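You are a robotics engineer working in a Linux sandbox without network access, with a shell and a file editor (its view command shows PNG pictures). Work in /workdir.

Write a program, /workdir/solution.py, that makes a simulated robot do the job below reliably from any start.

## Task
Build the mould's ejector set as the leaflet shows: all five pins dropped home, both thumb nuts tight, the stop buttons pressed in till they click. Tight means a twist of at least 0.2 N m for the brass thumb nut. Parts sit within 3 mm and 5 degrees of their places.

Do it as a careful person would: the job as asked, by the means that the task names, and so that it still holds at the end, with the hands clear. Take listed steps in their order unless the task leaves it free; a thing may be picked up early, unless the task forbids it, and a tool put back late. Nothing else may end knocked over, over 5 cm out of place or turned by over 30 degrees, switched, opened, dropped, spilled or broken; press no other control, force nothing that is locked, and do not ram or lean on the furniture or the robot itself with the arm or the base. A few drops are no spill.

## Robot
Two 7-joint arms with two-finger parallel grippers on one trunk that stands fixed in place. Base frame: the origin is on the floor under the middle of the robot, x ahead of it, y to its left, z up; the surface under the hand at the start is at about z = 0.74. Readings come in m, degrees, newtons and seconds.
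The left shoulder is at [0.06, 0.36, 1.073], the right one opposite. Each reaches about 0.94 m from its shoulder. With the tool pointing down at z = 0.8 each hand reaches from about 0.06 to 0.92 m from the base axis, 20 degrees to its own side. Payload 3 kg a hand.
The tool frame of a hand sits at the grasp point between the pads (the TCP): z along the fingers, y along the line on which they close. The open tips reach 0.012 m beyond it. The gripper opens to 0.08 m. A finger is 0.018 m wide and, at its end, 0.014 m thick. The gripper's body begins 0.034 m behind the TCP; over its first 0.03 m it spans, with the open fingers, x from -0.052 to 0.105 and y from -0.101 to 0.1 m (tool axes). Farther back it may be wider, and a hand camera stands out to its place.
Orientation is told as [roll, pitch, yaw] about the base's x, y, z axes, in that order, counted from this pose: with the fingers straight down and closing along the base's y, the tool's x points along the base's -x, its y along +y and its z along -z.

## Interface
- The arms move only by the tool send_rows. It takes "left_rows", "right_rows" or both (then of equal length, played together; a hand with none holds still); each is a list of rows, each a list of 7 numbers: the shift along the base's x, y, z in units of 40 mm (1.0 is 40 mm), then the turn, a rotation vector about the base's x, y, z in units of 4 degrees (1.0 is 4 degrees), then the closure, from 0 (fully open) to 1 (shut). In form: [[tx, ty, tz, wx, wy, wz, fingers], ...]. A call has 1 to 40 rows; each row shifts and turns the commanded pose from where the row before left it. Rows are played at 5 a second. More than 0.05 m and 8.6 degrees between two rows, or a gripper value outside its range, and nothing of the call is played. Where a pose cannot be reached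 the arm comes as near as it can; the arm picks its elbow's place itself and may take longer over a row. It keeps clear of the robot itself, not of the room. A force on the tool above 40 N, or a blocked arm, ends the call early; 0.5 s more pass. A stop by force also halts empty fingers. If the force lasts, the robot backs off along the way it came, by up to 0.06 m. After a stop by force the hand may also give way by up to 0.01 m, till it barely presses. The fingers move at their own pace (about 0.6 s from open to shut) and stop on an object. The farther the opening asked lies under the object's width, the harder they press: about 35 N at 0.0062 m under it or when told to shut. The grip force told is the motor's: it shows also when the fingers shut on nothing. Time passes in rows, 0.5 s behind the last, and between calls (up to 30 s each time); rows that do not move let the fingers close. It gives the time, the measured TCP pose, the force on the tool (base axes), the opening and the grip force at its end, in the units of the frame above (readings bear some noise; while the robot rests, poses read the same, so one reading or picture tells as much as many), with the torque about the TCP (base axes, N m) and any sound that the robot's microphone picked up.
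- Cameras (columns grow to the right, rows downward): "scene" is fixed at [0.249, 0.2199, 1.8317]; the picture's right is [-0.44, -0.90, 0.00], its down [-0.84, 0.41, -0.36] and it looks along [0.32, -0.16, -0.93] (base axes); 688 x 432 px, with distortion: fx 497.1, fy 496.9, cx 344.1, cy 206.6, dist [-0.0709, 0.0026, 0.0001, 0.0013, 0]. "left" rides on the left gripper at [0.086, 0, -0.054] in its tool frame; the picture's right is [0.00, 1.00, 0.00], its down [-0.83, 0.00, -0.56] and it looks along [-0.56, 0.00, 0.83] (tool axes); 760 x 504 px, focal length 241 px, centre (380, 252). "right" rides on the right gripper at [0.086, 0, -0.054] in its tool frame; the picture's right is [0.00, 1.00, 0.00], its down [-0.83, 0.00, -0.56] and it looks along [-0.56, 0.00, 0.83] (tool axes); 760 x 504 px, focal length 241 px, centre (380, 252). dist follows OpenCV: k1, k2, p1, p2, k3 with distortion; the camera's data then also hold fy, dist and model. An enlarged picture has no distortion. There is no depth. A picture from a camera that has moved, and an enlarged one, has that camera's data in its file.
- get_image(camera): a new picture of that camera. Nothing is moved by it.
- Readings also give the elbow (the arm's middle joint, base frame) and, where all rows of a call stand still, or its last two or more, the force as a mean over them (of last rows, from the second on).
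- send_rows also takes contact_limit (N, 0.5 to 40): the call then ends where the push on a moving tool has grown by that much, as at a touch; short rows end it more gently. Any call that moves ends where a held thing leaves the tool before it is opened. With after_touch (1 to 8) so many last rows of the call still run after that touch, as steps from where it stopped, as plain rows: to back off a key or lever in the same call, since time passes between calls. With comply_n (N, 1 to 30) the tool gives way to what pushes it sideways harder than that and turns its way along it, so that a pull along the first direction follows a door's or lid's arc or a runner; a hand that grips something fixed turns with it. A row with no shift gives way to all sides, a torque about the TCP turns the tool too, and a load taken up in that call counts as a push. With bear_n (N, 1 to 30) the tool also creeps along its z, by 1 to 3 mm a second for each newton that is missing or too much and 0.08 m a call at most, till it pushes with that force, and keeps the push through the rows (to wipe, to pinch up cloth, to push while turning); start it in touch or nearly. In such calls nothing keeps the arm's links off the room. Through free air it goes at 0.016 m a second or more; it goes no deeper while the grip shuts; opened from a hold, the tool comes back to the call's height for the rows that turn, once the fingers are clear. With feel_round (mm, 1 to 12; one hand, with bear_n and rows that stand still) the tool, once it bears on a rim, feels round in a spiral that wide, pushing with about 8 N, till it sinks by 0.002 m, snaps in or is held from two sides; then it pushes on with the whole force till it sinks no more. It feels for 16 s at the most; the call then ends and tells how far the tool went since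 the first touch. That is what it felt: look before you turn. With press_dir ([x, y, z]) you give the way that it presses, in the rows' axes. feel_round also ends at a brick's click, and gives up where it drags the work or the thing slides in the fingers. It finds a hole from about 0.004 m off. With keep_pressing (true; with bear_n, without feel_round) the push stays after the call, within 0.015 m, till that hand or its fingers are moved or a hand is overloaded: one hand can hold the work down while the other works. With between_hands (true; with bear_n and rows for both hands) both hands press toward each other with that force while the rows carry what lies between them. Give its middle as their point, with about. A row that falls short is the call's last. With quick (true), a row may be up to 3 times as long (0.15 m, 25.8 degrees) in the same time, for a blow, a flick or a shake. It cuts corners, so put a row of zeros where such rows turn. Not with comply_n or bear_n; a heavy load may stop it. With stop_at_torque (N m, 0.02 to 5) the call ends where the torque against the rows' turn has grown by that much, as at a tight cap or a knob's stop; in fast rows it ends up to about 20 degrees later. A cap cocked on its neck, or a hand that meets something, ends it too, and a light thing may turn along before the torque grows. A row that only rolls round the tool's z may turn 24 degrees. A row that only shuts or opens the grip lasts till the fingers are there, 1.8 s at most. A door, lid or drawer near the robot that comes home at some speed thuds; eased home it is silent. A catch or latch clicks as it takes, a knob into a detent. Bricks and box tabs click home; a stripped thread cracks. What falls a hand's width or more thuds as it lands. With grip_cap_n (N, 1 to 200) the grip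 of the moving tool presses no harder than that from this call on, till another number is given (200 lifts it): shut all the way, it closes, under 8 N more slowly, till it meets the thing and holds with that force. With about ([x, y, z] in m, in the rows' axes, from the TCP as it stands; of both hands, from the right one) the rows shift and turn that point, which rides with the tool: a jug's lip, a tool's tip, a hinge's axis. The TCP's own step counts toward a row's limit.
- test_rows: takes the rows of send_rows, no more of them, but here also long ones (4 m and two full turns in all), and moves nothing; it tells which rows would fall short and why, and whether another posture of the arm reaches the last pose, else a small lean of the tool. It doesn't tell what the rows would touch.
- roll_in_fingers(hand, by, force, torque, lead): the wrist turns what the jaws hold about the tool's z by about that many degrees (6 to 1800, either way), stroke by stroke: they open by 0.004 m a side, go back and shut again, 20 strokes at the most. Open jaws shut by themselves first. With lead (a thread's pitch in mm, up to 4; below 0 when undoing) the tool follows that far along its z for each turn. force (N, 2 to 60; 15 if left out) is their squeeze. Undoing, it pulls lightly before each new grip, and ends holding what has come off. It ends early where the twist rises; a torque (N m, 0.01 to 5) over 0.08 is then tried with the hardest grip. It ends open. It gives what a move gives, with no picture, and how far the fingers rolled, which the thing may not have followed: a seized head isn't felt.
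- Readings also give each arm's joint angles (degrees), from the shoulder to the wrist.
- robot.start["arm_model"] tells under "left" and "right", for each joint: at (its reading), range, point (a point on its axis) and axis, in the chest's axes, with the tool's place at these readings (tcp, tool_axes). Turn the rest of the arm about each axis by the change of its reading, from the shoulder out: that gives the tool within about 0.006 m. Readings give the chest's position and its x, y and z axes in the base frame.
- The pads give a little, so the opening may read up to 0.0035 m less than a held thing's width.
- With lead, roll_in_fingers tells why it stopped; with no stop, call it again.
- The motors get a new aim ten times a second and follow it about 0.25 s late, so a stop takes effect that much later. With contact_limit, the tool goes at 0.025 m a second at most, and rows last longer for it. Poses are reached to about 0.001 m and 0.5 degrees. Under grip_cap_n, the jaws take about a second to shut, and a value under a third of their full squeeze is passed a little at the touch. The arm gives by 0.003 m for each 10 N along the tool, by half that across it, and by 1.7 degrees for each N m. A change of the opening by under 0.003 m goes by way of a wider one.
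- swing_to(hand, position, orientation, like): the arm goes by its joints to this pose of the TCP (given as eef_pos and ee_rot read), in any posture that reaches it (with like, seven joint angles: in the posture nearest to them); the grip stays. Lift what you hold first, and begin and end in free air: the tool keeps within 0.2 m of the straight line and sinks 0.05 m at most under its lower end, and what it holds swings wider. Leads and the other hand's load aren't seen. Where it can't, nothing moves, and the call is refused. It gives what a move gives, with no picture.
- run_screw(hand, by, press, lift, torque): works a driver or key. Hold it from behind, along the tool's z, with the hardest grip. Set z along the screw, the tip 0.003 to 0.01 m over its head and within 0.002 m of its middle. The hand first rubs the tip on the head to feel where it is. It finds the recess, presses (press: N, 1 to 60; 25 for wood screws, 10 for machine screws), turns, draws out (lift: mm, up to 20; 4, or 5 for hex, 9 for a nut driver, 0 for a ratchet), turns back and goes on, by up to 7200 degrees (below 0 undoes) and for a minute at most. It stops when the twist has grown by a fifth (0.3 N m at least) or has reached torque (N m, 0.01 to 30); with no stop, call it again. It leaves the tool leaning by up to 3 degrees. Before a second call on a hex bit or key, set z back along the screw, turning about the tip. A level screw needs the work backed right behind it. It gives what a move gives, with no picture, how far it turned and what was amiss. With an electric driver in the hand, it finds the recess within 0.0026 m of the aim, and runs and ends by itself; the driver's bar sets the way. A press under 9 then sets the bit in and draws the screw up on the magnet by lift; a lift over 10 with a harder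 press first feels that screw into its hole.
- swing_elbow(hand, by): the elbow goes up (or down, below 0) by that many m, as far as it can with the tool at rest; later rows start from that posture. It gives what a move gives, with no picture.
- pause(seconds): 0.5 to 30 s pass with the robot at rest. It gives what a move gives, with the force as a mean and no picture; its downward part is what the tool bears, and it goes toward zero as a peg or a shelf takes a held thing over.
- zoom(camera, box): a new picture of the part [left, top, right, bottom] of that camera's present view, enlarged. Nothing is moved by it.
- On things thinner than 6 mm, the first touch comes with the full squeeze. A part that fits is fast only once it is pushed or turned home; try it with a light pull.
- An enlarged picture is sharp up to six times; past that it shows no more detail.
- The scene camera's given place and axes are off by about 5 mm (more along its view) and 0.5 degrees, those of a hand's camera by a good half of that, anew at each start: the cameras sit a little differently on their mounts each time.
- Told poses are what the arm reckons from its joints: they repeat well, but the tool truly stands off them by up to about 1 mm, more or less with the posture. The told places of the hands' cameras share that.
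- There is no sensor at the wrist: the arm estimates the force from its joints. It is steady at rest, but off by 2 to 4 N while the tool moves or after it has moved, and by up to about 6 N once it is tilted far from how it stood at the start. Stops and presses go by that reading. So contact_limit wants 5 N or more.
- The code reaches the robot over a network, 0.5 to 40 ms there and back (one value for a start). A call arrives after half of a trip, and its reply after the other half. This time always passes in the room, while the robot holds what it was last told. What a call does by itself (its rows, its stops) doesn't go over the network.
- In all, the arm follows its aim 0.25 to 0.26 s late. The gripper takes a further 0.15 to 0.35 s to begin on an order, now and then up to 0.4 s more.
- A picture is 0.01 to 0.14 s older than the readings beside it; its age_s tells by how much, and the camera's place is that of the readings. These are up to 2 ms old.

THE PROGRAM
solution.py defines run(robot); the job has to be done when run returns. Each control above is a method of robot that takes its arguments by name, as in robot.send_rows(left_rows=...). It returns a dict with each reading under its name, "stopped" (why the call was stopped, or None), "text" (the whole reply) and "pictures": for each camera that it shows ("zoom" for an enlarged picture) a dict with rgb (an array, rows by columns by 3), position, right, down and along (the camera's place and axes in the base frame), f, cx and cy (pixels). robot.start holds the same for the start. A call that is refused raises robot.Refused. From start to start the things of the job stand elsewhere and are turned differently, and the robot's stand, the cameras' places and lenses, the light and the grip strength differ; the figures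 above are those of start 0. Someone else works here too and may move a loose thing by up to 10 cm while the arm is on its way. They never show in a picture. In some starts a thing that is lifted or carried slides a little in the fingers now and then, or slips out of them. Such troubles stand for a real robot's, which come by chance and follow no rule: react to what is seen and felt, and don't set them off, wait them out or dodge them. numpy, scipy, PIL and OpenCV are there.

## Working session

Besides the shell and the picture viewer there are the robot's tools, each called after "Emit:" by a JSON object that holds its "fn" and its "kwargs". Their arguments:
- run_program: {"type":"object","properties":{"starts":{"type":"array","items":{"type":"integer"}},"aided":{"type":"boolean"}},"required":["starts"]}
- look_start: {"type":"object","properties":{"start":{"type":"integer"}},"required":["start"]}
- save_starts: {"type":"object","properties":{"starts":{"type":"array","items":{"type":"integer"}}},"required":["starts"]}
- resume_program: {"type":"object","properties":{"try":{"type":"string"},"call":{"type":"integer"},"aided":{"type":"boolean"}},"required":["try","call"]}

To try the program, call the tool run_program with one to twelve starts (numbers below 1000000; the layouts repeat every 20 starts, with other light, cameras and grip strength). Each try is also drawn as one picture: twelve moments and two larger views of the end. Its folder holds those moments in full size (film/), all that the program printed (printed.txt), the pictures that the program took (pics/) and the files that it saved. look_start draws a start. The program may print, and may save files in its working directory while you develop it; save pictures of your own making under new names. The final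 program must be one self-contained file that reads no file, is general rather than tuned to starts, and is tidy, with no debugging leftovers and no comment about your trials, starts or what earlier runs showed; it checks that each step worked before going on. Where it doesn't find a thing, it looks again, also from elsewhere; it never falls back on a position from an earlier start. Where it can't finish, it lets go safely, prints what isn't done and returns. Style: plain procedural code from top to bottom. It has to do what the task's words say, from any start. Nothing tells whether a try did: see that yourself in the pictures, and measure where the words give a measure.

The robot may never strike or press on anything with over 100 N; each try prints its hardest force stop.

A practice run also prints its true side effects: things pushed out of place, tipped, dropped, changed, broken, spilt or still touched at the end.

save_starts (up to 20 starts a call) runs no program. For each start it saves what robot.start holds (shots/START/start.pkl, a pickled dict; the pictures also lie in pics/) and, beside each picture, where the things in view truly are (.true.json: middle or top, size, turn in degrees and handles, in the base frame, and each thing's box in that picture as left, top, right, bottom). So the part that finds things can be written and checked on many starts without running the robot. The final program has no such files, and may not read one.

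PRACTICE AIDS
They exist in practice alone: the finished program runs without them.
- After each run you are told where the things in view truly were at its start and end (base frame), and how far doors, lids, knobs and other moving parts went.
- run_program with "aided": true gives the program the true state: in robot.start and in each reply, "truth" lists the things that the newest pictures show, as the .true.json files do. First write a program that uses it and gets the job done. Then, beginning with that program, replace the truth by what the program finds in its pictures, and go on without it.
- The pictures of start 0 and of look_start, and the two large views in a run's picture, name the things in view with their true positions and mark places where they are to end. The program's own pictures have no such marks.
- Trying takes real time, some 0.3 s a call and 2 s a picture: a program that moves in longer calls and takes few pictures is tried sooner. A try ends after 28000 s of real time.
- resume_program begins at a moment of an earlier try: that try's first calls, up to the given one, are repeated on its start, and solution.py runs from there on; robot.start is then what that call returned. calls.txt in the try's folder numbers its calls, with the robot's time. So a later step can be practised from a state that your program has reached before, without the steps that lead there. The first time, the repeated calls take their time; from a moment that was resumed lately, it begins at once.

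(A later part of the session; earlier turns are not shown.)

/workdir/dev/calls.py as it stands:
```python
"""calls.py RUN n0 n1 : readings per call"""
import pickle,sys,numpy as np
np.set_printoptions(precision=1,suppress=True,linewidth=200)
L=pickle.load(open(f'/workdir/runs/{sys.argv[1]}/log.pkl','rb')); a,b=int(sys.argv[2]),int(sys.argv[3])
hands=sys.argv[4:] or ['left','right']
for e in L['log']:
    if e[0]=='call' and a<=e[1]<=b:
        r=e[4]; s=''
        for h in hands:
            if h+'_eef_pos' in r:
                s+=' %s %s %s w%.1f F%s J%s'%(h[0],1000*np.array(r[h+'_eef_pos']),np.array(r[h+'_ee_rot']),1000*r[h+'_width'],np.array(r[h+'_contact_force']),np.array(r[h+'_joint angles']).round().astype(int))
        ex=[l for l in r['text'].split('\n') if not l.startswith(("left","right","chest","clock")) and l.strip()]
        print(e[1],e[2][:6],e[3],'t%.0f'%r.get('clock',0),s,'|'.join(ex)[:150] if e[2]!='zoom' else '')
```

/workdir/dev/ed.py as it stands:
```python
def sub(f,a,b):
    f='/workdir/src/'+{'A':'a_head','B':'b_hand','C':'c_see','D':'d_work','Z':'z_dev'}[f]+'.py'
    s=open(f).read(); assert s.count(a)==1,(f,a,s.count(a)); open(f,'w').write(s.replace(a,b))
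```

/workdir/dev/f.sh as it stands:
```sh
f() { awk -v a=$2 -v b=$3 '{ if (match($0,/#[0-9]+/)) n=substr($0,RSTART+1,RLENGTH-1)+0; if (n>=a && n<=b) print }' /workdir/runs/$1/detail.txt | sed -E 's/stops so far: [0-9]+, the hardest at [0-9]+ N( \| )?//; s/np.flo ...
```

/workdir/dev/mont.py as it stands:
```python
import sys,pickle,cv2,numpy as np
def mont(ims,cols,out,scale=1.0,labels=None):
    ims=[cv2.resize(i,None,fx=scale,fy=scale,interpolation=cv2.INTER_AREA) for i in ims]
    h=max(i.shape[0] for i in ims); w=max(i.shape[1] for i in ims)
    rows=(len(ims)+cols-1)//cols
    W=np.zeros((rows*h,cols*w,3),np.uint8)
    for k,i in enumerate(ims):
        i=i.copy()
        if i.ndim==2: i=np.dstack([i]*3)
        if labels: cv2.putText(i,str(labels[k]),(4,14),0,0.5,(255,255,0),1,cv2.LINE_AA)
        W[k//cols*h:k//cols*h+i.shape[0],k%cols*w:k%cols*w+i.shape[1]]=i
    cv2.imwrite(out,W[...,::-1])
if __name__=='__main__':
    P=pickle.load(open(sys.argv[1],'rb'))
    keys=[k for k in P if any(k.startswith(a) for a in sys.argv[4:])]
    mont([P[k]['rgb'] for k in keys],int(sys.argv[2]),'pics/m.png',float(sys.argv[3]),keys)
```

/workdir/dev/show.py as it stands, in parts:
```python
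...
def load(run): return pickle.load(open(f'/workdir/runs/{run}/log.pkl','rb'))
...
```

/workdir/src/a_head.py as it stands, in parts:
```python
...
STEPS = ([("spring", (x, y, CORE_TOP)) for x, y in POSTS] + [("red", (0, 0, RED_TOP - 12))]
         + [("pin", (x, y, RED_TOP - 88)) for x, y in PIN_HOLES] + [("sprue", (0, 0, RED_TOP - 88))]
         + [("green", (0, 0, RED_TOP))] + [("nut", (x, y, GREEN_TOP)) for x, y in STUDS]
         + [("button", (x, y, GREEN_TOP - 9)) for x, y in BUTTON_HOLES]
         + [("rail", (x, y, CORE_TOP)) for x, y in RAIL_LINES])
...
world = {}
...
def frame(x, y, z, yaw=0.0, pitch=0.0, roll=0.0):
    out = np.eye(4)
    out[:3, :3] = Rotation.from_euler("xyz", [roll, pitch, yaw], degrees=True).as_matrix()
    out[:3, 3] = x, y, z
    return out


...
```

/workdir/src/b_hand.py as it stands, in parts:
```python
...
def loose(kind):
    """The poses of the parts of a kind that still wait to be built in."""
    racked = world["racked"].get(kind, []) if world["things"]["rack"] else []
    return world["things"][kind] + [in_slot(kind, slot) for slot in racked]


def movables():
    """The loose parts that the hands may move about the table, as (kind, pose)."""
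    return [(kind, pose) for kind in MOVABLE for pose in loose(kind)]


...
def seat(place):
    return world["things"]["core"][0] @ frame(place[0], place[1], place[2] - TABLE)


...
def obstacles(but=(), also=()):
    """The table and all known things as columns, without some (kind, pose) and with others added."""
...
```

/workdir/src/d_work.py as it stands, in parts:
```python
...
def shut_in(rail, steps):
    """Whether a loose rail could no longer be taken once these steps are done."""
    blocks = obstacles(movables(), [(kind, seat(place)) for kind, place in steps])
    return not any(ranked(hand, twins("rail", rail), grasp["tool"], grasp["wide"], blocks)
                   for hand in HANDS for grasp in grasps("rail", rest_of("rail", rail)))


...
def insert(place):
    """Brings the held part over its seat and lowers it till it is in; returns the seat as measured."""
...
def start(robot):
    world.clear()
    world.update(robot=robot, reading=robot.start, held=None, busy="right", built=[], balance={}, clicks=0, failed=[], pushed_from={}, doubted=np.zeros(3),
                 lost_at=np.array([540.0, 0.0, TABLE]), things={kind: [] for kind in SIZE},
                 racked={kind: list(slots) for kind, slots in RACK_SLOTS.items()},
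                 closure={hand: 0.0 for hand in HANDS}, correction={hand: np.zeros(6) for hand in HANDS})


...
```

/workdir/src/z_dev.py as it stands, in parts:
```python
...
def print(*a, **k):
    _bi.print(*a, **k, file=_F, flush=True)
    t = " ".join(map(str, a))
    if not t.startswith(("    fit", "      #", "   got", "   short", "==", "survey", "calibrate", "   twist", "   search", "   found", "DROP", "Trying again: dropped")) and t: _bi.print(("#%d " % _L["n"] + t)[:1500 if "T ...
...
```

```bash
cd /workdir && cat src/c_see.py | cut -c1-220 | tail -c +29501; cat src/z_dev.py; cat dev/mk.py
```

```text
for cos, sin in compass(16).T.tolist():
        outward = across * cos + down * sin
        steep = np.linalg.norm(np.maximum(outward, 0) if kind == "button" else outward, axis=2) / level * free
        steep = np.max([np.roll(steep, (-round(r * sin), -round(r * cos)), (0, 1))
                        for r in range(radius * 7 // 8, radius + 4)], axis=0)
        sides.append(steep / (steep + 0.3))
    score = cv2.GaussianBlur(np.sort(sides, axis=0)[:8].mean(0), (0, 0), 1.0)
    return [(score[i, j], np.array([*grid[i, j], ground + 8])) for i, j in peaks(score, 0.4, 15)]


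def identify(hand, kind, point):
    """The pose of the nut or button at one of those points, from an enlarged picture; None if there is none."""
    view, options = look(hand, point + corners([-22] * 3, [22] * 3)), []
    guesses = [hunt(view, kind, rest, point[2] - 8, 0.6, view["at"] - point) for rest in RESTS[kind] if rest != "tipping"]
    for poses in guesses + [homes(kind)]:
        for pose in [pose for pose in poses if distance(middle_of(kind, pose), point) < 20][:2]:
            pose = fit(view, kind, pose, (1.5, 1.5, 0, 6 * (abs(pose[2, 2]) < 0.99), 0, 0))[0]
            options.append((*likeness(view, kind, pose), pose))
    clarity, _, pose = max(options, key=lambda option: option[0] * option[1], default=(0, 0, None))
    return pose if clarity > 0.2 and has_colour(view, kind, pose) else None


def has_colour(view, kind, pose):
    """Whether the top of a thing in this pose has the colour of its kind."""
    rim = apply(pose, edges(kind, pose, middle_of(kind, pose) + (0, 0, 1e4))[0])
    return coloured(sample(view["rgb"], project(view, [0.7 * rim + 0.3 * rim.mean(0)])), kind).mean() > 0.55


def has_space(kind, pose, blocks):
    """Whether a part could be in this pose without cutting into a known thing."""
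    return gaps(apply(pose, box_points(*bounds(kind), 10)), blocks[blocks[:, 7] < summit(kind, pose) - 6]).min() > -7


def examine(view, kind):
    """The exact poses of the parts of a kind that lie loose in a close view, however and on whatever."""
    blocks = obstacles(but=[(kind, pose) for pose in loose(kind)])
    if kind in PAINTED:
        view = dict(view, free=view["free"].copy())
        for name, place in world["built"]:
            if name == kind:
                cover(view["free"], view, around(kind, seat(place)))
        options = [study(view, kind, outline, blocks) for outline in patches(view, kind)]
    else:
        rough = homes(kind)
        for ground, rest in itertools.product(grounds(), RESTS[kind]) if kind == "rail" else []:
            rough += [pose for pose in hunt(view, kind, rest, ground) if (rest != "on_end" or ground == TABLE)
                      and abs(ground_at(middle_of(kind, pose), blocks) - ground) < 2 and has_space(kind, pose, blocks)]
        fits = [fit(view, kind, pose, (3, 3, 0, 0 if kind in ROUND else 2, 0, 0)) for pose in rough if has_colour(view, kind, pose)]
        options = [pose for pose, share in sorted(fits, key=lambda option: -option[1]) if share > (0.5 if kind in ROUND else 0.8)]
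    if kind in HEADED:
        spots = sorted((spot for ground in grounds() for spot in lumps(view, kind, ground)), key=lambda spot: -spot[0])
        spots = [point for _, point in spots if abs(ground_at(point, blocks) + 8 - point[2]) < 2
                 and unhidden(view["at"], point + (0, 0, 5), blocks).all() and has_colour(view, kind, about_middle(kind, *point))]
        options += [identify(view["hand"], kind, point) for point in spots[:4]]
    found = []
    for pose in options:
        if pose is None or (pose[:2, 3] < TABLE_LOW).any() or (pose[:2, 3] > TABLE_HIGH).any():
            continue
        if unhidden(view["at"], middle_of(kind, pose) + (0, 0, 5), blocks).all():
            found.append(pose)
            blocks = np.r_[blocks, columns(kind, frame(0, 0, 20) @ pose)]
    return found


def confirm(view, kind, pose, reach):
    """A loose part's exact pose. If it is not there as thought, notes what the view shows instead.

    A part that has been doubted, looked for and found in the same place again is trusted.
    """
    seen = refine(view, kind, pose, reach)
    forget(kind, pose)
    shown = examine(view, kind) if seen is None else [seen]
    if abs(middle_of(kind, pose) - world["doubted"]).max() < 5 and not any(same_place(kind, pose, other) for other in shown):
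        shown.append(pose)
    for found in shown:
        remember(kind, found)
        twin = min(twins(kind, found), key=lambda twin: abs(twin - pose)[:3, :3].sum())
        if seen is None and abs(around(kind, twin) - around(kind, pose)).max() < 2 * reach:
            seen = twin
    if seen is None:
        world["lost_at"] = world["doubted"] = middle_of(kind, pose)
        world["failed"].append((view["hand"], view["tool"]))
        raise Mishap("the %s is not where it was" % kind)
    return seen


# ================= development harness
import pickle as _pk, time as _time, traceback as _tb, copy as _copy
np.set_printoptions(precision=2, suppress=True, linewidth=170)
import builtins as _bi
_F = open("detail.txt", "w")
def print(*a, **k):
    _bi.print(*a, **k, file=_F, flush=True)
    t = " ".join(map(str, a))
    if not t.startswith(("    fit", "      #", "   got", "   short", "==", "survey", "calibrate", "   twist", "   search", "   found", "DROP", "Trying again: dropped")) and t: _bi.print(("#%d " % _L["n"] + t)[:1500 if "Traceback" in t else 170])
_L = {"n": 0, "log": [], "snap": {}}
class _Robot:
    def __init__(s, r): s.r = r; s.start = r.start; s.Refused = r.Refused
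    def __getattr__(s, name):
        def call(**k):
            _L["n"] += 1
            t0 = _time.time()
            out = getattr(s.r, name)(**k)
            _L.setdefault("wall", []).append((_L["n"], name, t0, _time.time(), out.get("clock")))
            extra = [l for l in out["text"].split("\n") if not l.startswith(("left", "right", "chest", "clock")) and l.strip()]
            if name in ("send_rows", "roll_in_fingers") and extra and not (len(extra) == 1 and "contact_limit" in k and "as much as was asked" in extra[0]):
                print("      #%d" % _L["n"], name, " | ".join(extra)[:260])
            _L["log"].append(("call", _L["n"], name, {a: b for a, b in k.items() if "rows" not in a}, {a: b for a, b in out.items() if a not in ("pictures", "arm_model")}))
            return out
        return call
_develop = develop
def develop(hand, picture, tool, opening):
    v = _develop(hand, picture, tool, opening); v["n"] = _L["n"]
    _L["log"].append(("view", _L["n"], hand, {k: x for k, x in picture.items() if k != "rgb"}, tool, opening, world["correction"][hand].copy(), world["balance"][hand]))
    return v
_fit = fit
def fit(view, kind, pose, spans, about=None):
    t = _time.process_time(); out, share = _fit(view, kind, pose, spans, about)
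    A = frame(*pose[:3, 3]) if about is None else about
    D = inverse(A) @ out @ inverse(pose) @ A
    if kind != "hole" and not _L.get("quiet"):
        print("    fit #%d %s%s" % (view["n"], kind, "" if about is None else " held"), D[:3, 3], Rotation.from_matrix(D[:3, :3]).as_euler("xyz", degrees=True), "share %.2f" % share, out[:3, 3].round(1), "%.1fs" % (_time.process_time() - t))
    if not _L.get("quiet"): _L["log"].append(("fit", view["n"], kind, pose, spans, about, (), out, share))
    return out, share
_calibrate = calibrate
def calibrate(hand):
    s = _calibrate(hand); print("calibrate", hand, s.x, "rms %.2f" % np.sqrt((s.fun[6:] ** 2).mean()), len(s.fun[6:]) // 2); return s
_survey = survey
def survey(*a, **k):
    _survey(*a, **k); print("survey #%d" % _L["n"], {k: [(*p[:2, 3].round().astype(int).tolist(), round(heading(p))) for p in v] for k, v in world["things"].items() if v})
_build = build
def build(kind, place):
    _L["snap"][_L["n"]] = _copy.deepcopy({k: v for k, v in world.items() if k not in ("robot", "reading")})
    print("== %s %s  #%d t=%.0f" % (kind, place, _L["n"], world["reading"]["clock"])); return _build(kind, place)
_take = take
def take(way):
    print("   got plan #%d" % _L["n"], way["kind"], way["hand"], "rest", rest_of(way["kind"], way["pose"]), middle_of(way["kind"], way["pose"]).round(), "cost %.0f" % way["cost"], "aside" if way["goals"] else "")
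    _take(way); print("   got #%d" % _L["n"], way["hand"], pose_now(way["hand"]).round(1), "w %.1f" % opening_now(way["hand"]))
_shove = shove
def shove(push):
    print("PUSH", push["kind"], push["hand"], push["far"], push["line"].round(2)[:2], pose_of(push["hand"], push["tool"]).round(), push["opening"]); _shove(push)
    print("   got pushed", [middle_of(push["kind"], p).round() for p in loose(push["kind"])])
_refine = refine
def refine(view, kind, pose, reach):
    out = _refine(view, kind, pose, reach)
    if kind == "spring" or out is None: print("    fit #%d refine" % view["n"], kind, None if out is None else (out - pose)[:3, 3])
    return out
_examine = examine
def examine(view, kind):
    out = _examine(view, kind); print("    fit #%d examine" % view["n"], kind, [(rest_of(kind, p), middle_of(kind, p).round(), abs(p[2, :3]).max().round(3)) for p in out]); return out
_identify = identify
def identify(hand, kind, point):
    _L["quiet"] = True; out = _identify(hand, kind, point); _L["quiet"] = False
    _L["log"].append(("identify", _L["n"], kind, point, out, _copy.deepcopy({k: v for k, v in world.items() if k not in ("robot", "reading")})))
    print("    fit #%d identify" % _L["n"], kind, point.round(), None if out is None else (rest_of(kind, out), middle_of(kind, out).round())); return out
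_search = search
def search(kind, **k):
    _L["snap"][_L["n"]] = _copy.deepcopy({k: v for k, v in world.items() if k not in ("robot", "reading")})
    print("   search #%d" % _L["n"], kind, world["lost_at"].round()); _search(kind, **k); print("   found #%d" % _L["n"], [(rest_of(kind, p), middle_of(kind, p).round()) for p in loose(kind)])
_run = run
_RESUME = None
def run(robot):
    global start, survey, calibrate, STEPS
    if _RESUME:
        _start, _s, _c = start, survey, calibrate
        def start(r):
            _start(r); world.update(_pk.loads(_RESUME[1])); _L["n"] = _RESUME[0]
        def survey(*a, **k):
            globals()["survey"] = _s
        def calibrate(h): pass
        STEPS = [s for s in STEPS if s not in _pk.loads(_RESUME[1])["built"]]
    try:
        _run(_Robot(robot))
    except Exception:
        print(_tb.format_exc())
    finally:
        _pk.dump(_L, open("log.pkl", "wb"))
    print("calls", _L["n"], "cpu %.0f" % _time.process_time(), "built", len(world["built"]))
    print(("." * 99 + "\n") * 0, end="")
"""mk.py [final | RUN CALL]: writes solution.py from src/"""
import glob,sys,pickle
fs=sorted(glob.glob('/workdir/src/[a-y]_*.py'))
s=''.join(open(f).read() for f in fs)
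if sys.argv[1:]!=['final']:
    z=open('/workdir/src/z_dev.py').read()
    if len(sys.argv)>2:
        L=pickle.load(open(f'/workdir/runs/{sys.argv[1]}/log.pkl','rb')); n=int(sys.argv[2])
        z=z.replace('_RESUME = None','_RESUME = (%d, %r)'%(n,pickle.dumps(L['snap'][n])))
    s+=z
open('/workdir/solution.py','w').write(s)
compile(s,'solution.py','exec')
```

```bash
cd /workdir && ls dev shots | head -120; cat dev/t10.py; ls runs | tail -30
```

```text
dev:
ba.py
ba2.py
ba3.py
calR.pkl
calls.py
crops.py
ed.py
ex.py
f.sh
hand.py
idlib.py
lay.py
layouts.pkl
lib0.py
lib1.py
mask.py
mk.py
mkid.py
mont.py
multi.py
nut.py
nut2.py
nut3.py
pts.py
raw.py
reach.pkl
reach.py
show.py
slips.py
t1.py
t10.py
t11.py
t12.py
t13.py
t14.py
t15.py
t16.py
t17.py
t18.py
t19.py
t2.py
t20.py
t21.py
t22.py
t23.py
t24.py
t25.py
t26.py
t27.py
t28.py
t29.py
t3.py
t30.py
t31.py
t32.py
t33.py
t34.py
t35.py
t36.py
t4.py
t5.py
t6.py
t7.py
t8.py
t9.py
truth.py
why.py
x_btn.py
x_drag.py
x_drop.py
x_feel.py
x_near.py
x_nut.py
x_slip.py
xs.py

shots:
0
1
10
11
12
13
14
15
16
17
18
19
2
3
4
5
6
7
8
9
"""replays the surveys of logged runs and compares with the true layout"""
import sys,types,time; sys.path.insert(0,'/workdir/dev')
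from show import *
from lay import things
from multiprocessing import Pool
KEY={'die':'spring','bra':'nut','red':'red','gre':'green','spa':'rail','mou':'core'}
def one(run):
    s=int(run.split('start')[1])%20; L=load(run)
    if not L.get('snap'): return
    start(types.SimpleNamespace(start={}))
    n1=min(L['snap']); ns=[e[1] for e in L['log'] if e[0]=='call' and e[2]=='get_image' and e[1]<n1][:4]
    views=[getview(run,L,n) for n in ns]
    world['things']['leaflet']=L['snap'][n1]['things']['leaflet']
    for kinds in (FREE_STANDING[:2],FREE_STANDING[2:]):
        for v in views: notice(v,kinds)
    T=[(KEY[t['name'][:3]],1000*np.array(t['centre'][:2])) for t in things(s) if t['name'][:3] in KEY]
    out=[]
    for k in KEY.values():
        if len(world['things'][k])<wanted(k): out.append('short of '+k)
        tk=[c for kk,c in T if kk==k]
        if len(tk)==wanted(k):
            for v in views:
                for p in (find(v,k) if k!='core' else []):
                    if min(distance(p[:,3],c) for c in tk)>25: out.append('phantom %s %s'%(k,p[:2,3].round()))
    return run,out
if __name__=='__main__':
    runs=[r.split('/')[-1] for r in sorted(glob.glob(sys.argv[1]))]
    with Pool(6) as p:
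        R=[r for r in p.map(one,runs) if r]
    print(len(R),'runs')
    for r,o in R:
        if o: print(r,o)
039_start59
039_start60
039_start61
039_start62
039_start63
040_start63
040_start64
040_start65
040_start66
040_start67
040_start68
040_start69
040_start70
040_start71
040_start72
040_start73
040_start74
041_start73
042_start75
042_start76
042_start77
042_start78
042_start79
042_start80
042_start81
042_start82
042_start83
042_start84
042_start85
042_start86
```

```bash
cd /workdir && cat dev/lay.py | head -30; cat dev/show.py | head -30; cat > dev/t40.py <<'E'
import sys,types; sys.path.insert(0,'/workdir/dev')
from show import *
for run in sorted(glob.glob('/workdir/runs/0[34][029]_start*')):
    run=run.split('/')[-1]
    if int(run[:3])<39: continue
    L=load(run)
    if not L.get('snap'): continue
    start(types.SimpleNamespace(start={}))
    ks=[n for n in sorted(L['snap']) if len(L['snap'][n]['built'])==2]
    if not ks: continue
    world.update(L['snap'][ks[0]])
    world['reading']=[e[4] for e in L['log'] if e[0]=='call' and e[1]<=ks[0] and 'left_eef_pos' in e[4]][-1]
    core=world['things']['core'][0]
    out=[]
    for r in loose('rail'):
        d=core[:2,3]-r[:2,3]; n=np.linalg.norm(d); d/=n
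        out.append((round(n),[int(shut_in(frame(*m*d,0)@r,STEPS[:-2])) for m in (0,4,8,12,16)]))
    print(run,int(run.split('start')[1])%20,out)
E
python3 dev/mk.py final; cd dev; OMP_NUM_THREADS=1 python3 t40.py
```

```text
import json,pickle,numpy as np,cv2,sys
sys.path.insert(0,'dev')
from mont import mont
def things(s):
    th={}
    for c in ['scene','left','right']:
        for t in json.load(open(f'shots/{s}/pics/000_{c}.true.json'))['things']:
            th[(t['name'],tuple(t['centre']))]=t
    return list(th.values())
def box(c,yaw,x0,x1,y0,y1):
    a=np.radians(yaw); R=np.array([[np.cos(a),-np.sin(a)],[np.sin(a),np.cos(a)]])
    return np.array([[x0,y0],[x1,y0],[x1,y1],[x0,y1]])@R.T+np.array(c[:2])
def gap(A,B):
    best=-9
    for Q in (A,B):
        for i in range(2):
            e=Q[i+1]-Q[i]; n=np.array([-e[1],e[0]])/np.hypot(*e)
            a=A@n;b=B@n; best=max(best,a.min()-b.max(),b.min()-a.max())
    return best
if __name__=='__main__':
  ims=[]
  for s in range(20):
    T=things(s); im=np.full((330,600,3),255,np.uint8)
    px=lambda Q:np.int32(np.c_[(0.6-Q[:,1])*500,(0.9-Q[:,0])*500])
    for t in T:
        t['poly']=box(t['centre'],t['yaw'],-t['size'][0]/2,t['size'][0]/2,-t['size'][1]/2,t['size'][1]/2)
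        col={'red':(255,0,0),'gre':(0,160,0),'die':(0,0,255),'bra':(200,150,0)}.get(t['name'][:3],(90,90,90))
        cv2.fillPoly(im,[px(t['poly'])],col)
    out=[]
    for t in T:
"""show.py RUN cols scale n1 n2 ... : pictures by call number with the fits drawn"""
import pickle,sys,glob,cv2,numpy as np
sys.path.insert(0,'/workdir/dev')
from mont import mont
exec(''.join(open(f).read() for f in sorted(glob.glob('/workdir/src/[a-y]_*.py'))))
np.set_printoptions(precision=2,suppress=True,linewidth=170)
def load(run): return pickle.load(open(f'/workdir/runs/{run}/log.pkl','rb'))
def getview(run,L,n,corr=None):
    _,_,hand,pic,tool,op,c,bal=[e for e in L['log'] if e[0]=='view' and e[1]==n][0]
    fs=sorted((f for f in glob.glob(f'/workdir/runs/{run}/pics/*.png') if not f.split('/')[-1].startswith('000_')),key=lambda f:int(f.split('/')[-1].split('_')[0]))
    order=[e[1] for e in L['log'] if e[0]=='call' and e[2] in('zoom','get_image')]
    f=fs[len(fs)-len(order)+order.index(n)]
    pic=dict(pic,rgb=cv2.imread(f)[...,::-1].copy())
    world.setdefault('correction',{})[hand]=c if corr is None else corr; world.setdefault('balance',{})[hand]=bal
    world.setdefault('things',{k:[] for k in SIZE}); world.setdefault('built',[]); world.setdefault('racked',{})
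    return develop(hand,pic,tool,op)
def draw(im,v,kind,pose,col,r=1):
    P,_=edges(kind,pose,v['at'])
    for q in project(v,apply(pose,P)): cv2.circle(im,(int((q[0]-.5)*8),int((q[1]-.5)*8)),int(8*r),col,-1,cv2.LINE_AA,3)
if __name__=='__main__':
    run=sys.argv[1]; L=load(run); ims=[]; ns=list(map(int,sys.argv[4:]))
    for n in ns:
        v=getview(run,L,n); im=v['raw']['rgb'].copy()
        for e in L['log']:
            if e[0]=='fit' and e[1]==n:
                draw(im,v,e[2],e[3],(255,255,0)); draw(im,v,e[2],e[7],(0,255,255),1.5)
        ims.append(im)
    mont(ims,int(sys.argv[2]),'/workdir/pics/m.png',float(sys.argv[3]),ns)
039_start50 10 [(234, [0, 0, 0, 0, 0]), (395, [0, 0, 0, 0, 0])]
039_start51 11 [(239, [0, 0, 0, 0, 0]), (499, [0, 0, 0, 0, 0])]
039_start52 12 [(437, [0, 0, 0, 0, 0]), (252, [0, 0, 0, 0, 0])]
039_start53 13 [(431, [0, 0, 0, 0, 0]), (345, [0, 0, 0, 0, 0])]
039_start54 14 [(565, [0, 0, 0, 0, 0]), (511, [0, 0, 0, 0, 0])]
039_start55 15 [(393, [0, 0, 0, 0, 0]), (367, [0, 0, 0, 0, 0])]
039_start56 16 [(425, [0, 0, 0, 0, 0]), (477, [0, 0, 0, 0, 0])]
039_start59 19 [(400, [0, 0, 0, 0, 0]), (500, [0, 0, 0, 0, 0])]
039_start60 0 [(400, [0, 0, 0, 0, 0]), (230, [0, 0, 0, 0, 0])]
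039_start61 1 [(310, [0, 0, 0, 0, 0]), (463, [0, 0, 0, 0, 0])]
039_start62 2 [(233, [0, 0, 0, 0, 0]), (456, [0, 0, 0, 0, 0])]
039_start63 3 [(192, [0, 0, 0, 0, 0]), (524, [0, 0, 0, 0, 0])]
040_start63 3 [(192, [0, 0, 0, 0, 0]), (524, [0, 0, 0, 0, 0])]
040_start64 4 [(485, [0, 0, 0, 0, 0]), (411, [0, 0, 0, 0, 0])]
040_start65 5 [(414, [0, 0, 0, 0, 0]), (386, [0, 0, 0, 0, 0])]
040_start66 6 [(511, [0, 0, 0, 0, 0]), (510, [0, 0, 0, 0, 0])]
040_start67 7 [(212, [0, 0, 0, 0, 0]), (378, [0, 0, 0, 0, 0])]
040_start68 8 [(266, [0, 0, 0, 0, 0]), (445, [0, 0, 0, 0, 0])]
040_start69 9 [(577, [0, 0, 0, 0, 0]), (445, [0, 0, 0, 0, 0])]
040_start70 10 [(235, [0, 0, 0, 0, 0]), (393, [0, 0, 0, 0, 0])]
040_start71 11 [(243, [0, 0, 0, 0, 0]), (501, [0, 0, 0, 0, 0])]
040_start72 12 [(267, [0, 0, 0, 0, 0]), (437, [0, 0, 0, 0, 0])]
040_start74 14 [(560, [0, 0, 0, 0, 0]), (511, [0, 0, 0, 0, 0])]
042_start75 15 [(393, [0, 0, 0, 0, 0]), (366, [0, 0, 0, 0, 0])]
042_start76 16 [(424, [0, 0, 0, 0, 0]), (472, [0, 0, 0, 0, 0])]
042_start77 17 [(425, [0, 0, 0, 0, 0]), (230, [0, 0, 0, 0, 0])]
042_start78 18 [(223, [0, 0, 0, 0, 0]), (140, [0, 1, 1, 1, 1])]
042_start79 19 [(399, [0, 0, 0, 0, 0]), (501, [0, 0, 0, 0, 0])]
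042_start80 0 [(399, [0, 0, 0, 0, 0]), (232, [0, 0, 0, 0, 0])]
042_start81 1 [(315, [0, 0, 0, 0, 0]), (468, [0, 0, 0, 0, 0])]
042_start82 2 [(244, [0, 0, 0, 0, 0]), (459, [0, 0, 0, 0, 0])]
042_start83 3 [(192, [0, 0, 0, 0, 0]), (520, [0, 0, 0, 0, 0])]
042_start84 4 [(485, [0, 0, 0, 0, 0]), (408, [0, 0, 0, 0, 0])]
042_start85 5 [(409, [0, 0, 0, 0, 0]), (385, [0, 0, 0, 0, 0])]
042_start86 6 [(507, [0, 0, 0, 0, 0]), (504, [0, 0, 0, 0, 0])]
```

```bash
cd /workdir && cp -r src src_v6 && python3 - <<'E'
import sys; sys.path.insert(0,'dev')
from ed import sub
sub('D','''    """Whether a loose rail could no longer be taken once these steps are done."""
    blocks = obstacles(movables(), [(kind, seat(place)) for kind, place in steps])
''','''    """Whether a loose rail, if a little nearer to the set than thought, could no longer be taken after these steps."""
    inward = (seat((0, 0, 0)) - rail)[:2, 3]
    rail = frame(*10 * inward / max(np.linalg.norm(inward), 1), 0) @ rail
    blocks = obstacles(movables(), [(kind, seat(place)) for kind, place in steps])
''')
E
. dev/f.sh; f 042_start75 415 470 | cut -c1-220; python3 dev/calls.py 042_start75 420 436 right | cut -c1-260
```

```text
    fit #416 button [-0.38  0.53  0.  ] [0. 0. 0.] share 0.91 [507.5  70.  858. ] 0.1s
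   twist check button [-0.38  0.53  0.  ] 0.91 True
== button (-73, 16.5, 858.0)  #416 t=601
    fit #418 button [-0.97  0.08 -0.  ] [ 0.  0. -0.] share 0.88 [ 528.  -222.4  771. ] 0.1s
   got plan #418 button right rest upright [ 528. -222.  780.] cost 52 
    fit #421 button [ 0.54 -0.15 -0.  ] [ 0.  0. -0.] share 0.94 [ 528.5 -222.5  771. ] 0.1s
   got #425 right [ 529.  -222.2  819.2   99.9    0.2    0.1] w 14.6
Trying again: the right hand cannot reach there
   short 0.1 True [-0.5, 0.8, 0.4]
    fit #443 button [-0.88 -0.04 -0.  ] [0. 0. 0.] share 0.56 [ 528.7 -223.7  771. ] 0.1s
   got plan #443 button left rest upright [ 529. -224.  780.] cost 59 
    fit #446 button [ 0.32  0.65 -0.  ] [0. 0. 0.] share 0.87 [ 529.  -223.1  771. ] 0.1s
   got #452 left [ 529.4 -223.   819.7   -0.     0.     0.2] w 14.9
      #462 send_rows heard: snap
   short -1.2 False [-1.4, -0.3, 4.5]
    fit #465 button [0.04 0.32 0.  ] [0. 0. 0.] share 0.93 [365.3 115.3 858. ] 0.1s
   twist check button [0.04 0.32 0.  ] 0.93 True
== rail (0, 55, 813.0)  #465 t=653
    fit #467 rail [0.52 0.29 0.  ] [ 0.    0.   -0.27] share 0.86 [432.2 486.7 740. ] 0.2s
   got plan #467 rail left rest upright [432. 487. 771.] cost 35 
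    fit #470 rail [-0.18 -0.01  0.  ] [0.   0.   0.05] share 0.95 [432.  486.7 740. ] 0.1s
420 send_r {} t607  r [ 527.9 -222.3  819.1] [ 0.1 -0.1 99.8] w31.9 F[-0.5 -1.3 -0.7] J[ 115  -77 -100  132  -87   74  -34] 
421 zoom {'camera': 'right', 'box': [312, 237, 448, 327]} t0  
422 send_r {} t608  r [ 528.1 -222.2  806.8] [  0.   -0.1 100.3] w31.9 F[ 0.  -0.4 -1.4] J[ 116  -78 -102  132  -88   73  -34] 
423 send_r {'contact_limit': 8} t609  r [ 529.1 -222.4  794.3] [ 0.1  0.2 99.9] w31.9 F[-0.7  0.1 -0.4] J[ 117  -78 -104  131  -90   72  -34] 
424 send_r {} t610  r [ 529.1 -222.5  794.3] [ 0.1  0.2 99.9] w14.6 F[-0.4  0.2 -0.7] J[ 117  -78 -104  131  -90   72  -34] 
425 send_r {} t612  r [ 529.  -222.2  819.2] [ 0.1  0.2 99.9] w14.6 F[-2.1 -0.3 -0.3] J[ 115  -78 -100  132  -87   74  -34] 
426 test_r {} t0  
427 test_r {} t0  
428 test_r {} t0  
429 test_r {} t0  
430 test_r {} t0  
431 test_r {} t0  
432 test_r {} t0  
433 test_r {} t0  
434 test_r {} t0  every row is in reach
435 send_r {} t613  r [ 527.9 -222.3  814.6] [  0.1   0.2 100. ] w14.6 F[-0.8  0.7  0.1] J[ 116  -78 -101  132  -88   74  -34] 
436 send_r {} t614  r [ 528.9 -223.5  813.9] [ -0.4   0.3 100. ] w14.6 F[-0.5  0.3  0.5] J[ 115  -78 -101  132  -88   74  -34] 
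```

```bash
cd /workdir && python3 - <<'E'
import pickle
L=pickle.load(open('runs/042_start75/log.pkl','rb'))
for e in L['log']:
    if e[0]=='call' and 426<=e[1]<=434: print(e[1], e[4]['text'][:600].replace('\n',' | '))
E
python3 dev/calls.py 042_start75 395 420 right | cut -c1-200
```

```text
426 right hand would fall short: row 4 (row 4: joint 1 at its end (1 is at the shoulder); short by 0.065 m and 0.0 degrees; another posture of the arm reaches the last pose)
427 right hand would fall short: row 4 (row 4: joint 1 at its end (1 is at the shoulder); short by 0.064 m and 0.0 degrees; another posture of the arm reaches the last pose)
428 right hand would fall short: row 4 (row 4: joint 1 at its end (1 is at the shoulder); short by 0.066 m and 0.0 degrees; another posture of the arm reaches the last pose)
429 right hand would fall short: row 4 (row 4: joint 1 at its end (1 is at the shoulder); short by 0.063 m and 0.0 degrees; another posture of the arm reaches the last pose)
430 right hand would fall short: row 4 (row 4: joint 1 at its end (1 is at the shoulder); short by 0.067 m and 0.0 degrees; another posture of the arm reaches the last pose)
431 right hand would fall short: row 4 (row 4: joint 1 at its end (1 is at the shoulder); short by 0.059 m and 0.0 degrees; another posture of the arm reaches the last pose)
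432 right hand would fall short: row 4 (row 4: joint 1 at its end (1 is at the shoulder); short by 0.059 m and 0.0 degrees; another posture of the arm reaches the last pose)
433 right hand would fall short: row 4 (row 4: joint 1 at its end (1 is at the shoulder); short by 0.059 m and 0.0 degrees; another posture of the arm reaches the last pose)
434 every row is in reach
395 test_r {} t0  every row is in reach
396 send_r {} t579  r [ 518.6 -167.9  819.1] [ -0.2   0.  -30. ] w32.0 F[-1.  -0.2 -0.7] J[ 126  -64 -106  131  -78   62  100] 
397 zoom {'camera': 'right', 'box': [312, 238, 448, 328]} t0  
398 send_r {} t580  r [ 519.1 -169.1  807.2] [ -0.2   0.  -30.1] w32.0 F[-0.5 -1.8  1.7] J[ 127  -64 -107  130  -80   61  101] 
399 send_r {} t581  r [ 519.  -169.2  807.3] [ -0.2   0.  -30. ] w32.0 F[-0.4 -1.6  1.5] J[ 127  -64 -107  130  -80   61  101] 
400 send_r {} t582  r [ 517.9 -169.1  807.4] [ -0.2   0.  -30. ] w32.0 F[-0.2 -1.4  1.9] J[ 127  -64 -107  131  -80   61  101] 
401 send_r {'contact_limit': 8} t583  r [ 518.6 -169.3  794. ] [ -0.2   0.  -30. ] w32.0 F[ 0.   0.5 -0.6] J[ 128  -65 -109  130  -81   60  101] 
402 send_r {} t584  r [ 518.7 -169.4  794. ] [  0.2   0.2 -30. ] w14.9 F[-0.6  0.  -1.1] J[ 128  -65 -109  130  -81   60  101] 
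403 send_r {} t586  r [ 517.9 -169.   819. ] [  0.2   0.3 -30. ] w14.9 F[-0.8 -0.9 -0.1] J[ 126  -63 -106  131  -78   61  100] 
404 test_r {} t0  every row is in reach
405 send_r {} t590  r [508.2  71.2 902.7] [  0.   -0.1 104.9] w14.9 F[-1.2 -1.6 -0.2] J[160 -73 -96 106 -75  80 -22] 
406 zoom {'camera': 'right', 'box': [248, 162, 545, 359]} t0  
407 send_r {} t591  r [508.1  69.  899.7] [  0.1   0.4 104.8] w14.9 F[-1.3 -0.8  0. ] J[160 -74 -96 106 -76  80 -21] 
408 send_r {} t592  r [508.1  68.9 899.6] [  0.1   0.4 104.8] w14.9 F[-1.3 -0.6  0.4] J[160 -74 -96 106 -76  80 -21] 
409 send_r {} t593  r [508.2  69.9 898.5] [  0.1   0.4 104.8] w14.9 F[-1.1  0.5  0.1] J[160 -74 -96 105 -76  80 -21] 
410 send_r {} t594  r [508.2  69.9 899.6] [  0.1   0.4 104.8] w14.9 F[-1.2  0.9 -0.1] J[160 -74 -96 105 -76  80 -21] 
411 send_r {} t595  r [508.1  69.9 899.5] [  0.1   0.4 104.8] w14.9 F[-1.1  1.  -0.1] J[160 -74 -96 105 -76  80 -21] 
412 send_r {} t596  r [508.1  69.1 899.6] [  0.1   0.4 104.8] w14.9 F[-0.1  1.  -0.7] J[160 -74 -96 106 -76  80 -21] 
413 send_r {'contact_limit': 8} t598  r [507.4  70.3 880.8] [  0.    0.4 104.8] w14.9 F[-2.  -0.9  1. ] J[161 -74 -98 106 -77  79 -21] heard: snap|stopped in row 7 (right hand): the force on the tool 
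414 send_r {} t600  r [507.4  70.3 880.7] [  0.    0.4 104.8] w25.9 F[-1.9 -0.9  0.2] J[161 -74 -98 106 -77  79 -21] 
415 send_r {} t601  r [507.6  69.9 921.3] [  0.    0.4 104.8] w25.9 F[-1.5  0.8  0.5] J[160 -72 -95 105 -74  81 -22] 
416 zoom {'camera': 'right', 'box': [296, 204, 471, 320]} t0  
417 send_r {} t604  r [ 529.1 -222.8  954.3] [  0.   -0.1 100.3] w31.9 F[-2.1 -0.4  0.3] J[111 -73 -83 132 -72  84 -37] 
418 zoom {'camera': 'right', 'box': [93, 0, 668, 381]} t0  
419 test_r {} t0  every row is in reach
420 send_r {} t607  r [ 527.9 -222.3  819.1] [ 0.1 -0.1 99.8] w31.9 F[-0.5 -1.3 -0.7] J[ 115  -77 -100  132  -87   74  -34] 
```

```bash
cd /workdir && cat > dev/t41.py <<'E'
import pickle,glob,sys,numpy as np
np.set_printoptions(precision=0,suppress=True,linewidth=200)
for run in sorted(glob.glob(sys.argv[1])):
    try: L=pickle.load(open(run+'/log.pkl','rb'))
    except Exception: continue
    C=[e for e in L['log'] if e[0]=='call' and 'left_elbow' in e[4]]
    s=run.split('/')[-1]
    for h in('left','right'):
        J=np.array([e[4][h+'_joint angles'] for e in C]); E=1000*np.array([e[4][h+'_elbow'] for e in C])
        s+='  %s J1 %4d..%4d J3 %4d..%4d Ez>=%d'%(h[0],J[:,0].min(),J[:,0].max(),J[:,2].min(),J[:,2].max(),E[:,2].min())
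    n=sum('fall short' in e[4]['text'] for e in L['log'] if e[0]=='call' and e[2]=='test_rows')
    print(s,'refused',n)
E
python3 dev/t41.py 'runs/04[02]_*'; python3 - <<'E'
import pickle
s=pickle.load(open('/workdir/shots/0/start.pkl','rb'))
for h in('left','right'):
    m=s['arm_model'][h]
    print(h,[ (j['range']) for j in m['joints']] if 'joints' in m else m)
E
```

```text
040_start63  l J1   -5..  47 J3  -33..  23 Ez>=1128  r J1  -16..  45 J3  -22..  40 Ez>=1241 refused 0
040_start64  l J1  -17..  34 J3  -22..  26 Ez>=1272  r J1  -32..  40 J3  -14..  71 Ez>=1217 refused 0
040_start65  l J1  -69..  31 J3  -32..  61 Ez>=1161  r J1  -13..  72 J3  -45..  31 Ez>=1246 refused 0
040_start66  l J1   -5..  63 J3  -46..  20 Ez>=1294  r J1  -15..  53 J3  -30..  33 Ez>=1247 refused 0
040_start67  l J1   -8..  58 J3  -30..  26 Ez>=1198  r J1  -21..  87 J3  -61..  24 Ez>=1267 refused 0
040_start68  l J1  -42..  48 J3  -24..  43 Ez>=1226  r J1  -13..  43 J3  -33..  41 Ez>=1206 refused 0
040_start69  l J1   -6.. 139 J3 -155..  28 Ez>=1223  r J1  -14..  52 J3  -22..  38 Ez>=1203 refused 0
040_start70  l J1   -8..  52 J3  -40..  16 Ez>=1258  r J1  -77..  53 J3  -28..  90 Ez>=1168 refused 0
040_start71  l J1 -150..  66 J3  -38.. 134 Ez>=1089  r J1  -44..  48 J3  -13..  65 Ez>=1171 refused 0
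040_start72  l J1   -3..  76 J3  -35..  21 Ez>=1134  r J1  -13..  72 J3  -43..  19 Ez>=1172 refused 0
040_start73  l J1  -10..  27 J3  -25..  28 Ez>=1312  r J1  -17..  53 J3  -16..  44 Ez>=1316 refused 0
040_start74  l J1  -58..  48 J3  -30..  50 Ez>=1141  r J1  -12..  49 J3  -37..  23 Ez>=1313 refused 0
042_start75  l J1  -11..  43 J3  -24..  21 Ez>=1175  r J1  -11.. 164 J3 -131..  29 Ez>=1070 refused 8
042_start76  l J1  -29..  43 J3  -30..  17 Ez>=1192  r J1  -11..  45 J3  -27..  57 Ez>=1092 refused 0
042_start77  l J1   -9..  38 J3  -34..  18 Ez>=1268  r J1  -27..  45 J3  -28..  39 Ez>=1190 refused 0
042_start78  l J1 -132..  67 J3  -43.. 122 Ez>=1185  r J1  -13..  54 J3  -33..  28 Ez>=1204 refused 0
042_start79  l J1  -20..  64 J3  -36..  27 Ez>=1226  r J1  -31..  40 J3  -19..  65 Ez>=1170 refused 0
042_start80  l J1  -47..  48 J3  -32..  58 Ez>=1181  r J1  -13..  49 J3  -34..  45 Ez>=1211 refused 0
042_start81  l J1  -13..  47 J3  -40..  21 Ez>=1257  r J1  -12..  48 J3  -25..  55 Ez>=1200 refused 0
042_start82  l J1   -9..  57 J3  -40..  25 Ez>=1247  r J1  -12..  42 J3  -31..  42 Ez>=1202 refused 0
042_start83  l J1  -20..  44 J3  -31..  26 Ez>=1129  r J1  -12..  46 J3  -28..  38 Ez>=1239 refused 0
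042_start84  l J1  -11..  35 J3  -24..  21 Ez>=1272  r J1  -24..  43 J3  -21..  64 Ez>=1215 refused 0
042_start85  l J1  -45..  38 J3  -21..  51 Ez>=1164  r J1  -13..  61 J3  -41..  31 Ez>=1246 refused 0
042_start86  l J1  -24..  53 J3  -37..  27 Ez>=1235  r J1  -13..  70 J3  -41..  21 Ez>=1227 refused 0
left {'at': [7.74, -15.5, 6.05, 134.77, 1.84, 60.62, 12.64], 'range': [[-164.0, 164.0], [-99.0, 99.0], [-164.0, 164.0], [6.0, 174.0], [-164.0, 164.0], [-33.0, 179.0], [-209.0, 119.0]], 'point': [[0.06, 0.36, 0.0], [0.06, 0.36, 0.0], [-0.0237, 0.3714, 0.3045], [0.0535, 0.3521, 0.3264], [0.4189, 0.2673, 0.2102], [0.4189, 0.2673, 0.2102], [0.5049, 0.248, 0.1032]], 'axis': [[0.0, 0.0, -1.0], [0.1346, 0.9909, 0.0], [0.2648, -0.036, -0.9636], [0.2346, 0.9717, 0.0282], [-0.8506, 0.1911, 0.4899], [0.2194, 0.9756, 0.0002], [-0.0008, 0.0, 1.0]], 'slides': [False, False, False, False, False, False, False], 'tcp': [0.505, 0.248, 0.0032], 'tool_axes': [[-1.0, 0.0006, -0.0008], [0.0006, 1.0, 0.0], [0.0008, 0.0, -1.0]]}
right {'at': [10.66, -19.11, 8.33, 139.02, 3.08, 59.87, 16.99], 'range': [[-164.0, 164.0], [-99.0, 99.0], [-164.0, 164.0], [6.0, 174.0], [-164.0, 164.0], [-33.0, 179.0], [-209.0, 119.0]], 'point': [[0.06, -0.36, 0.0], [0.06, -0.36, 0.0], [-0.0417, -0.3791, 0.2986], [0.0319, -0.3531, 0.3253], [0.3879, -0.2398, 0.2043], [0.3879, -0.2398, 0.2043], [0.4723, -0.2141, 0.0974]], 'axis': [[0.0, 0.0, 1.0], [-0.185, 0.9827, 0.0], [-0.3217, -0.0606, 0.9449], [-0.3177, 0.947, -0.0474], [0.8278, 0.2526, -0.5009], [-0.2924, 0.9563, -0.001], [0.0015, -0.0006, -1.0]], 'slides': [False, False, False, False, False, False, False], 'tcp': [0.4724, -0.2142, -0.0026], 'tool_axes': [[-1.0, -0.0001, -0.0015], [-0.0001, 1.0, -0.0006], [0.0015, -0.0006, -1.0]]}
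```

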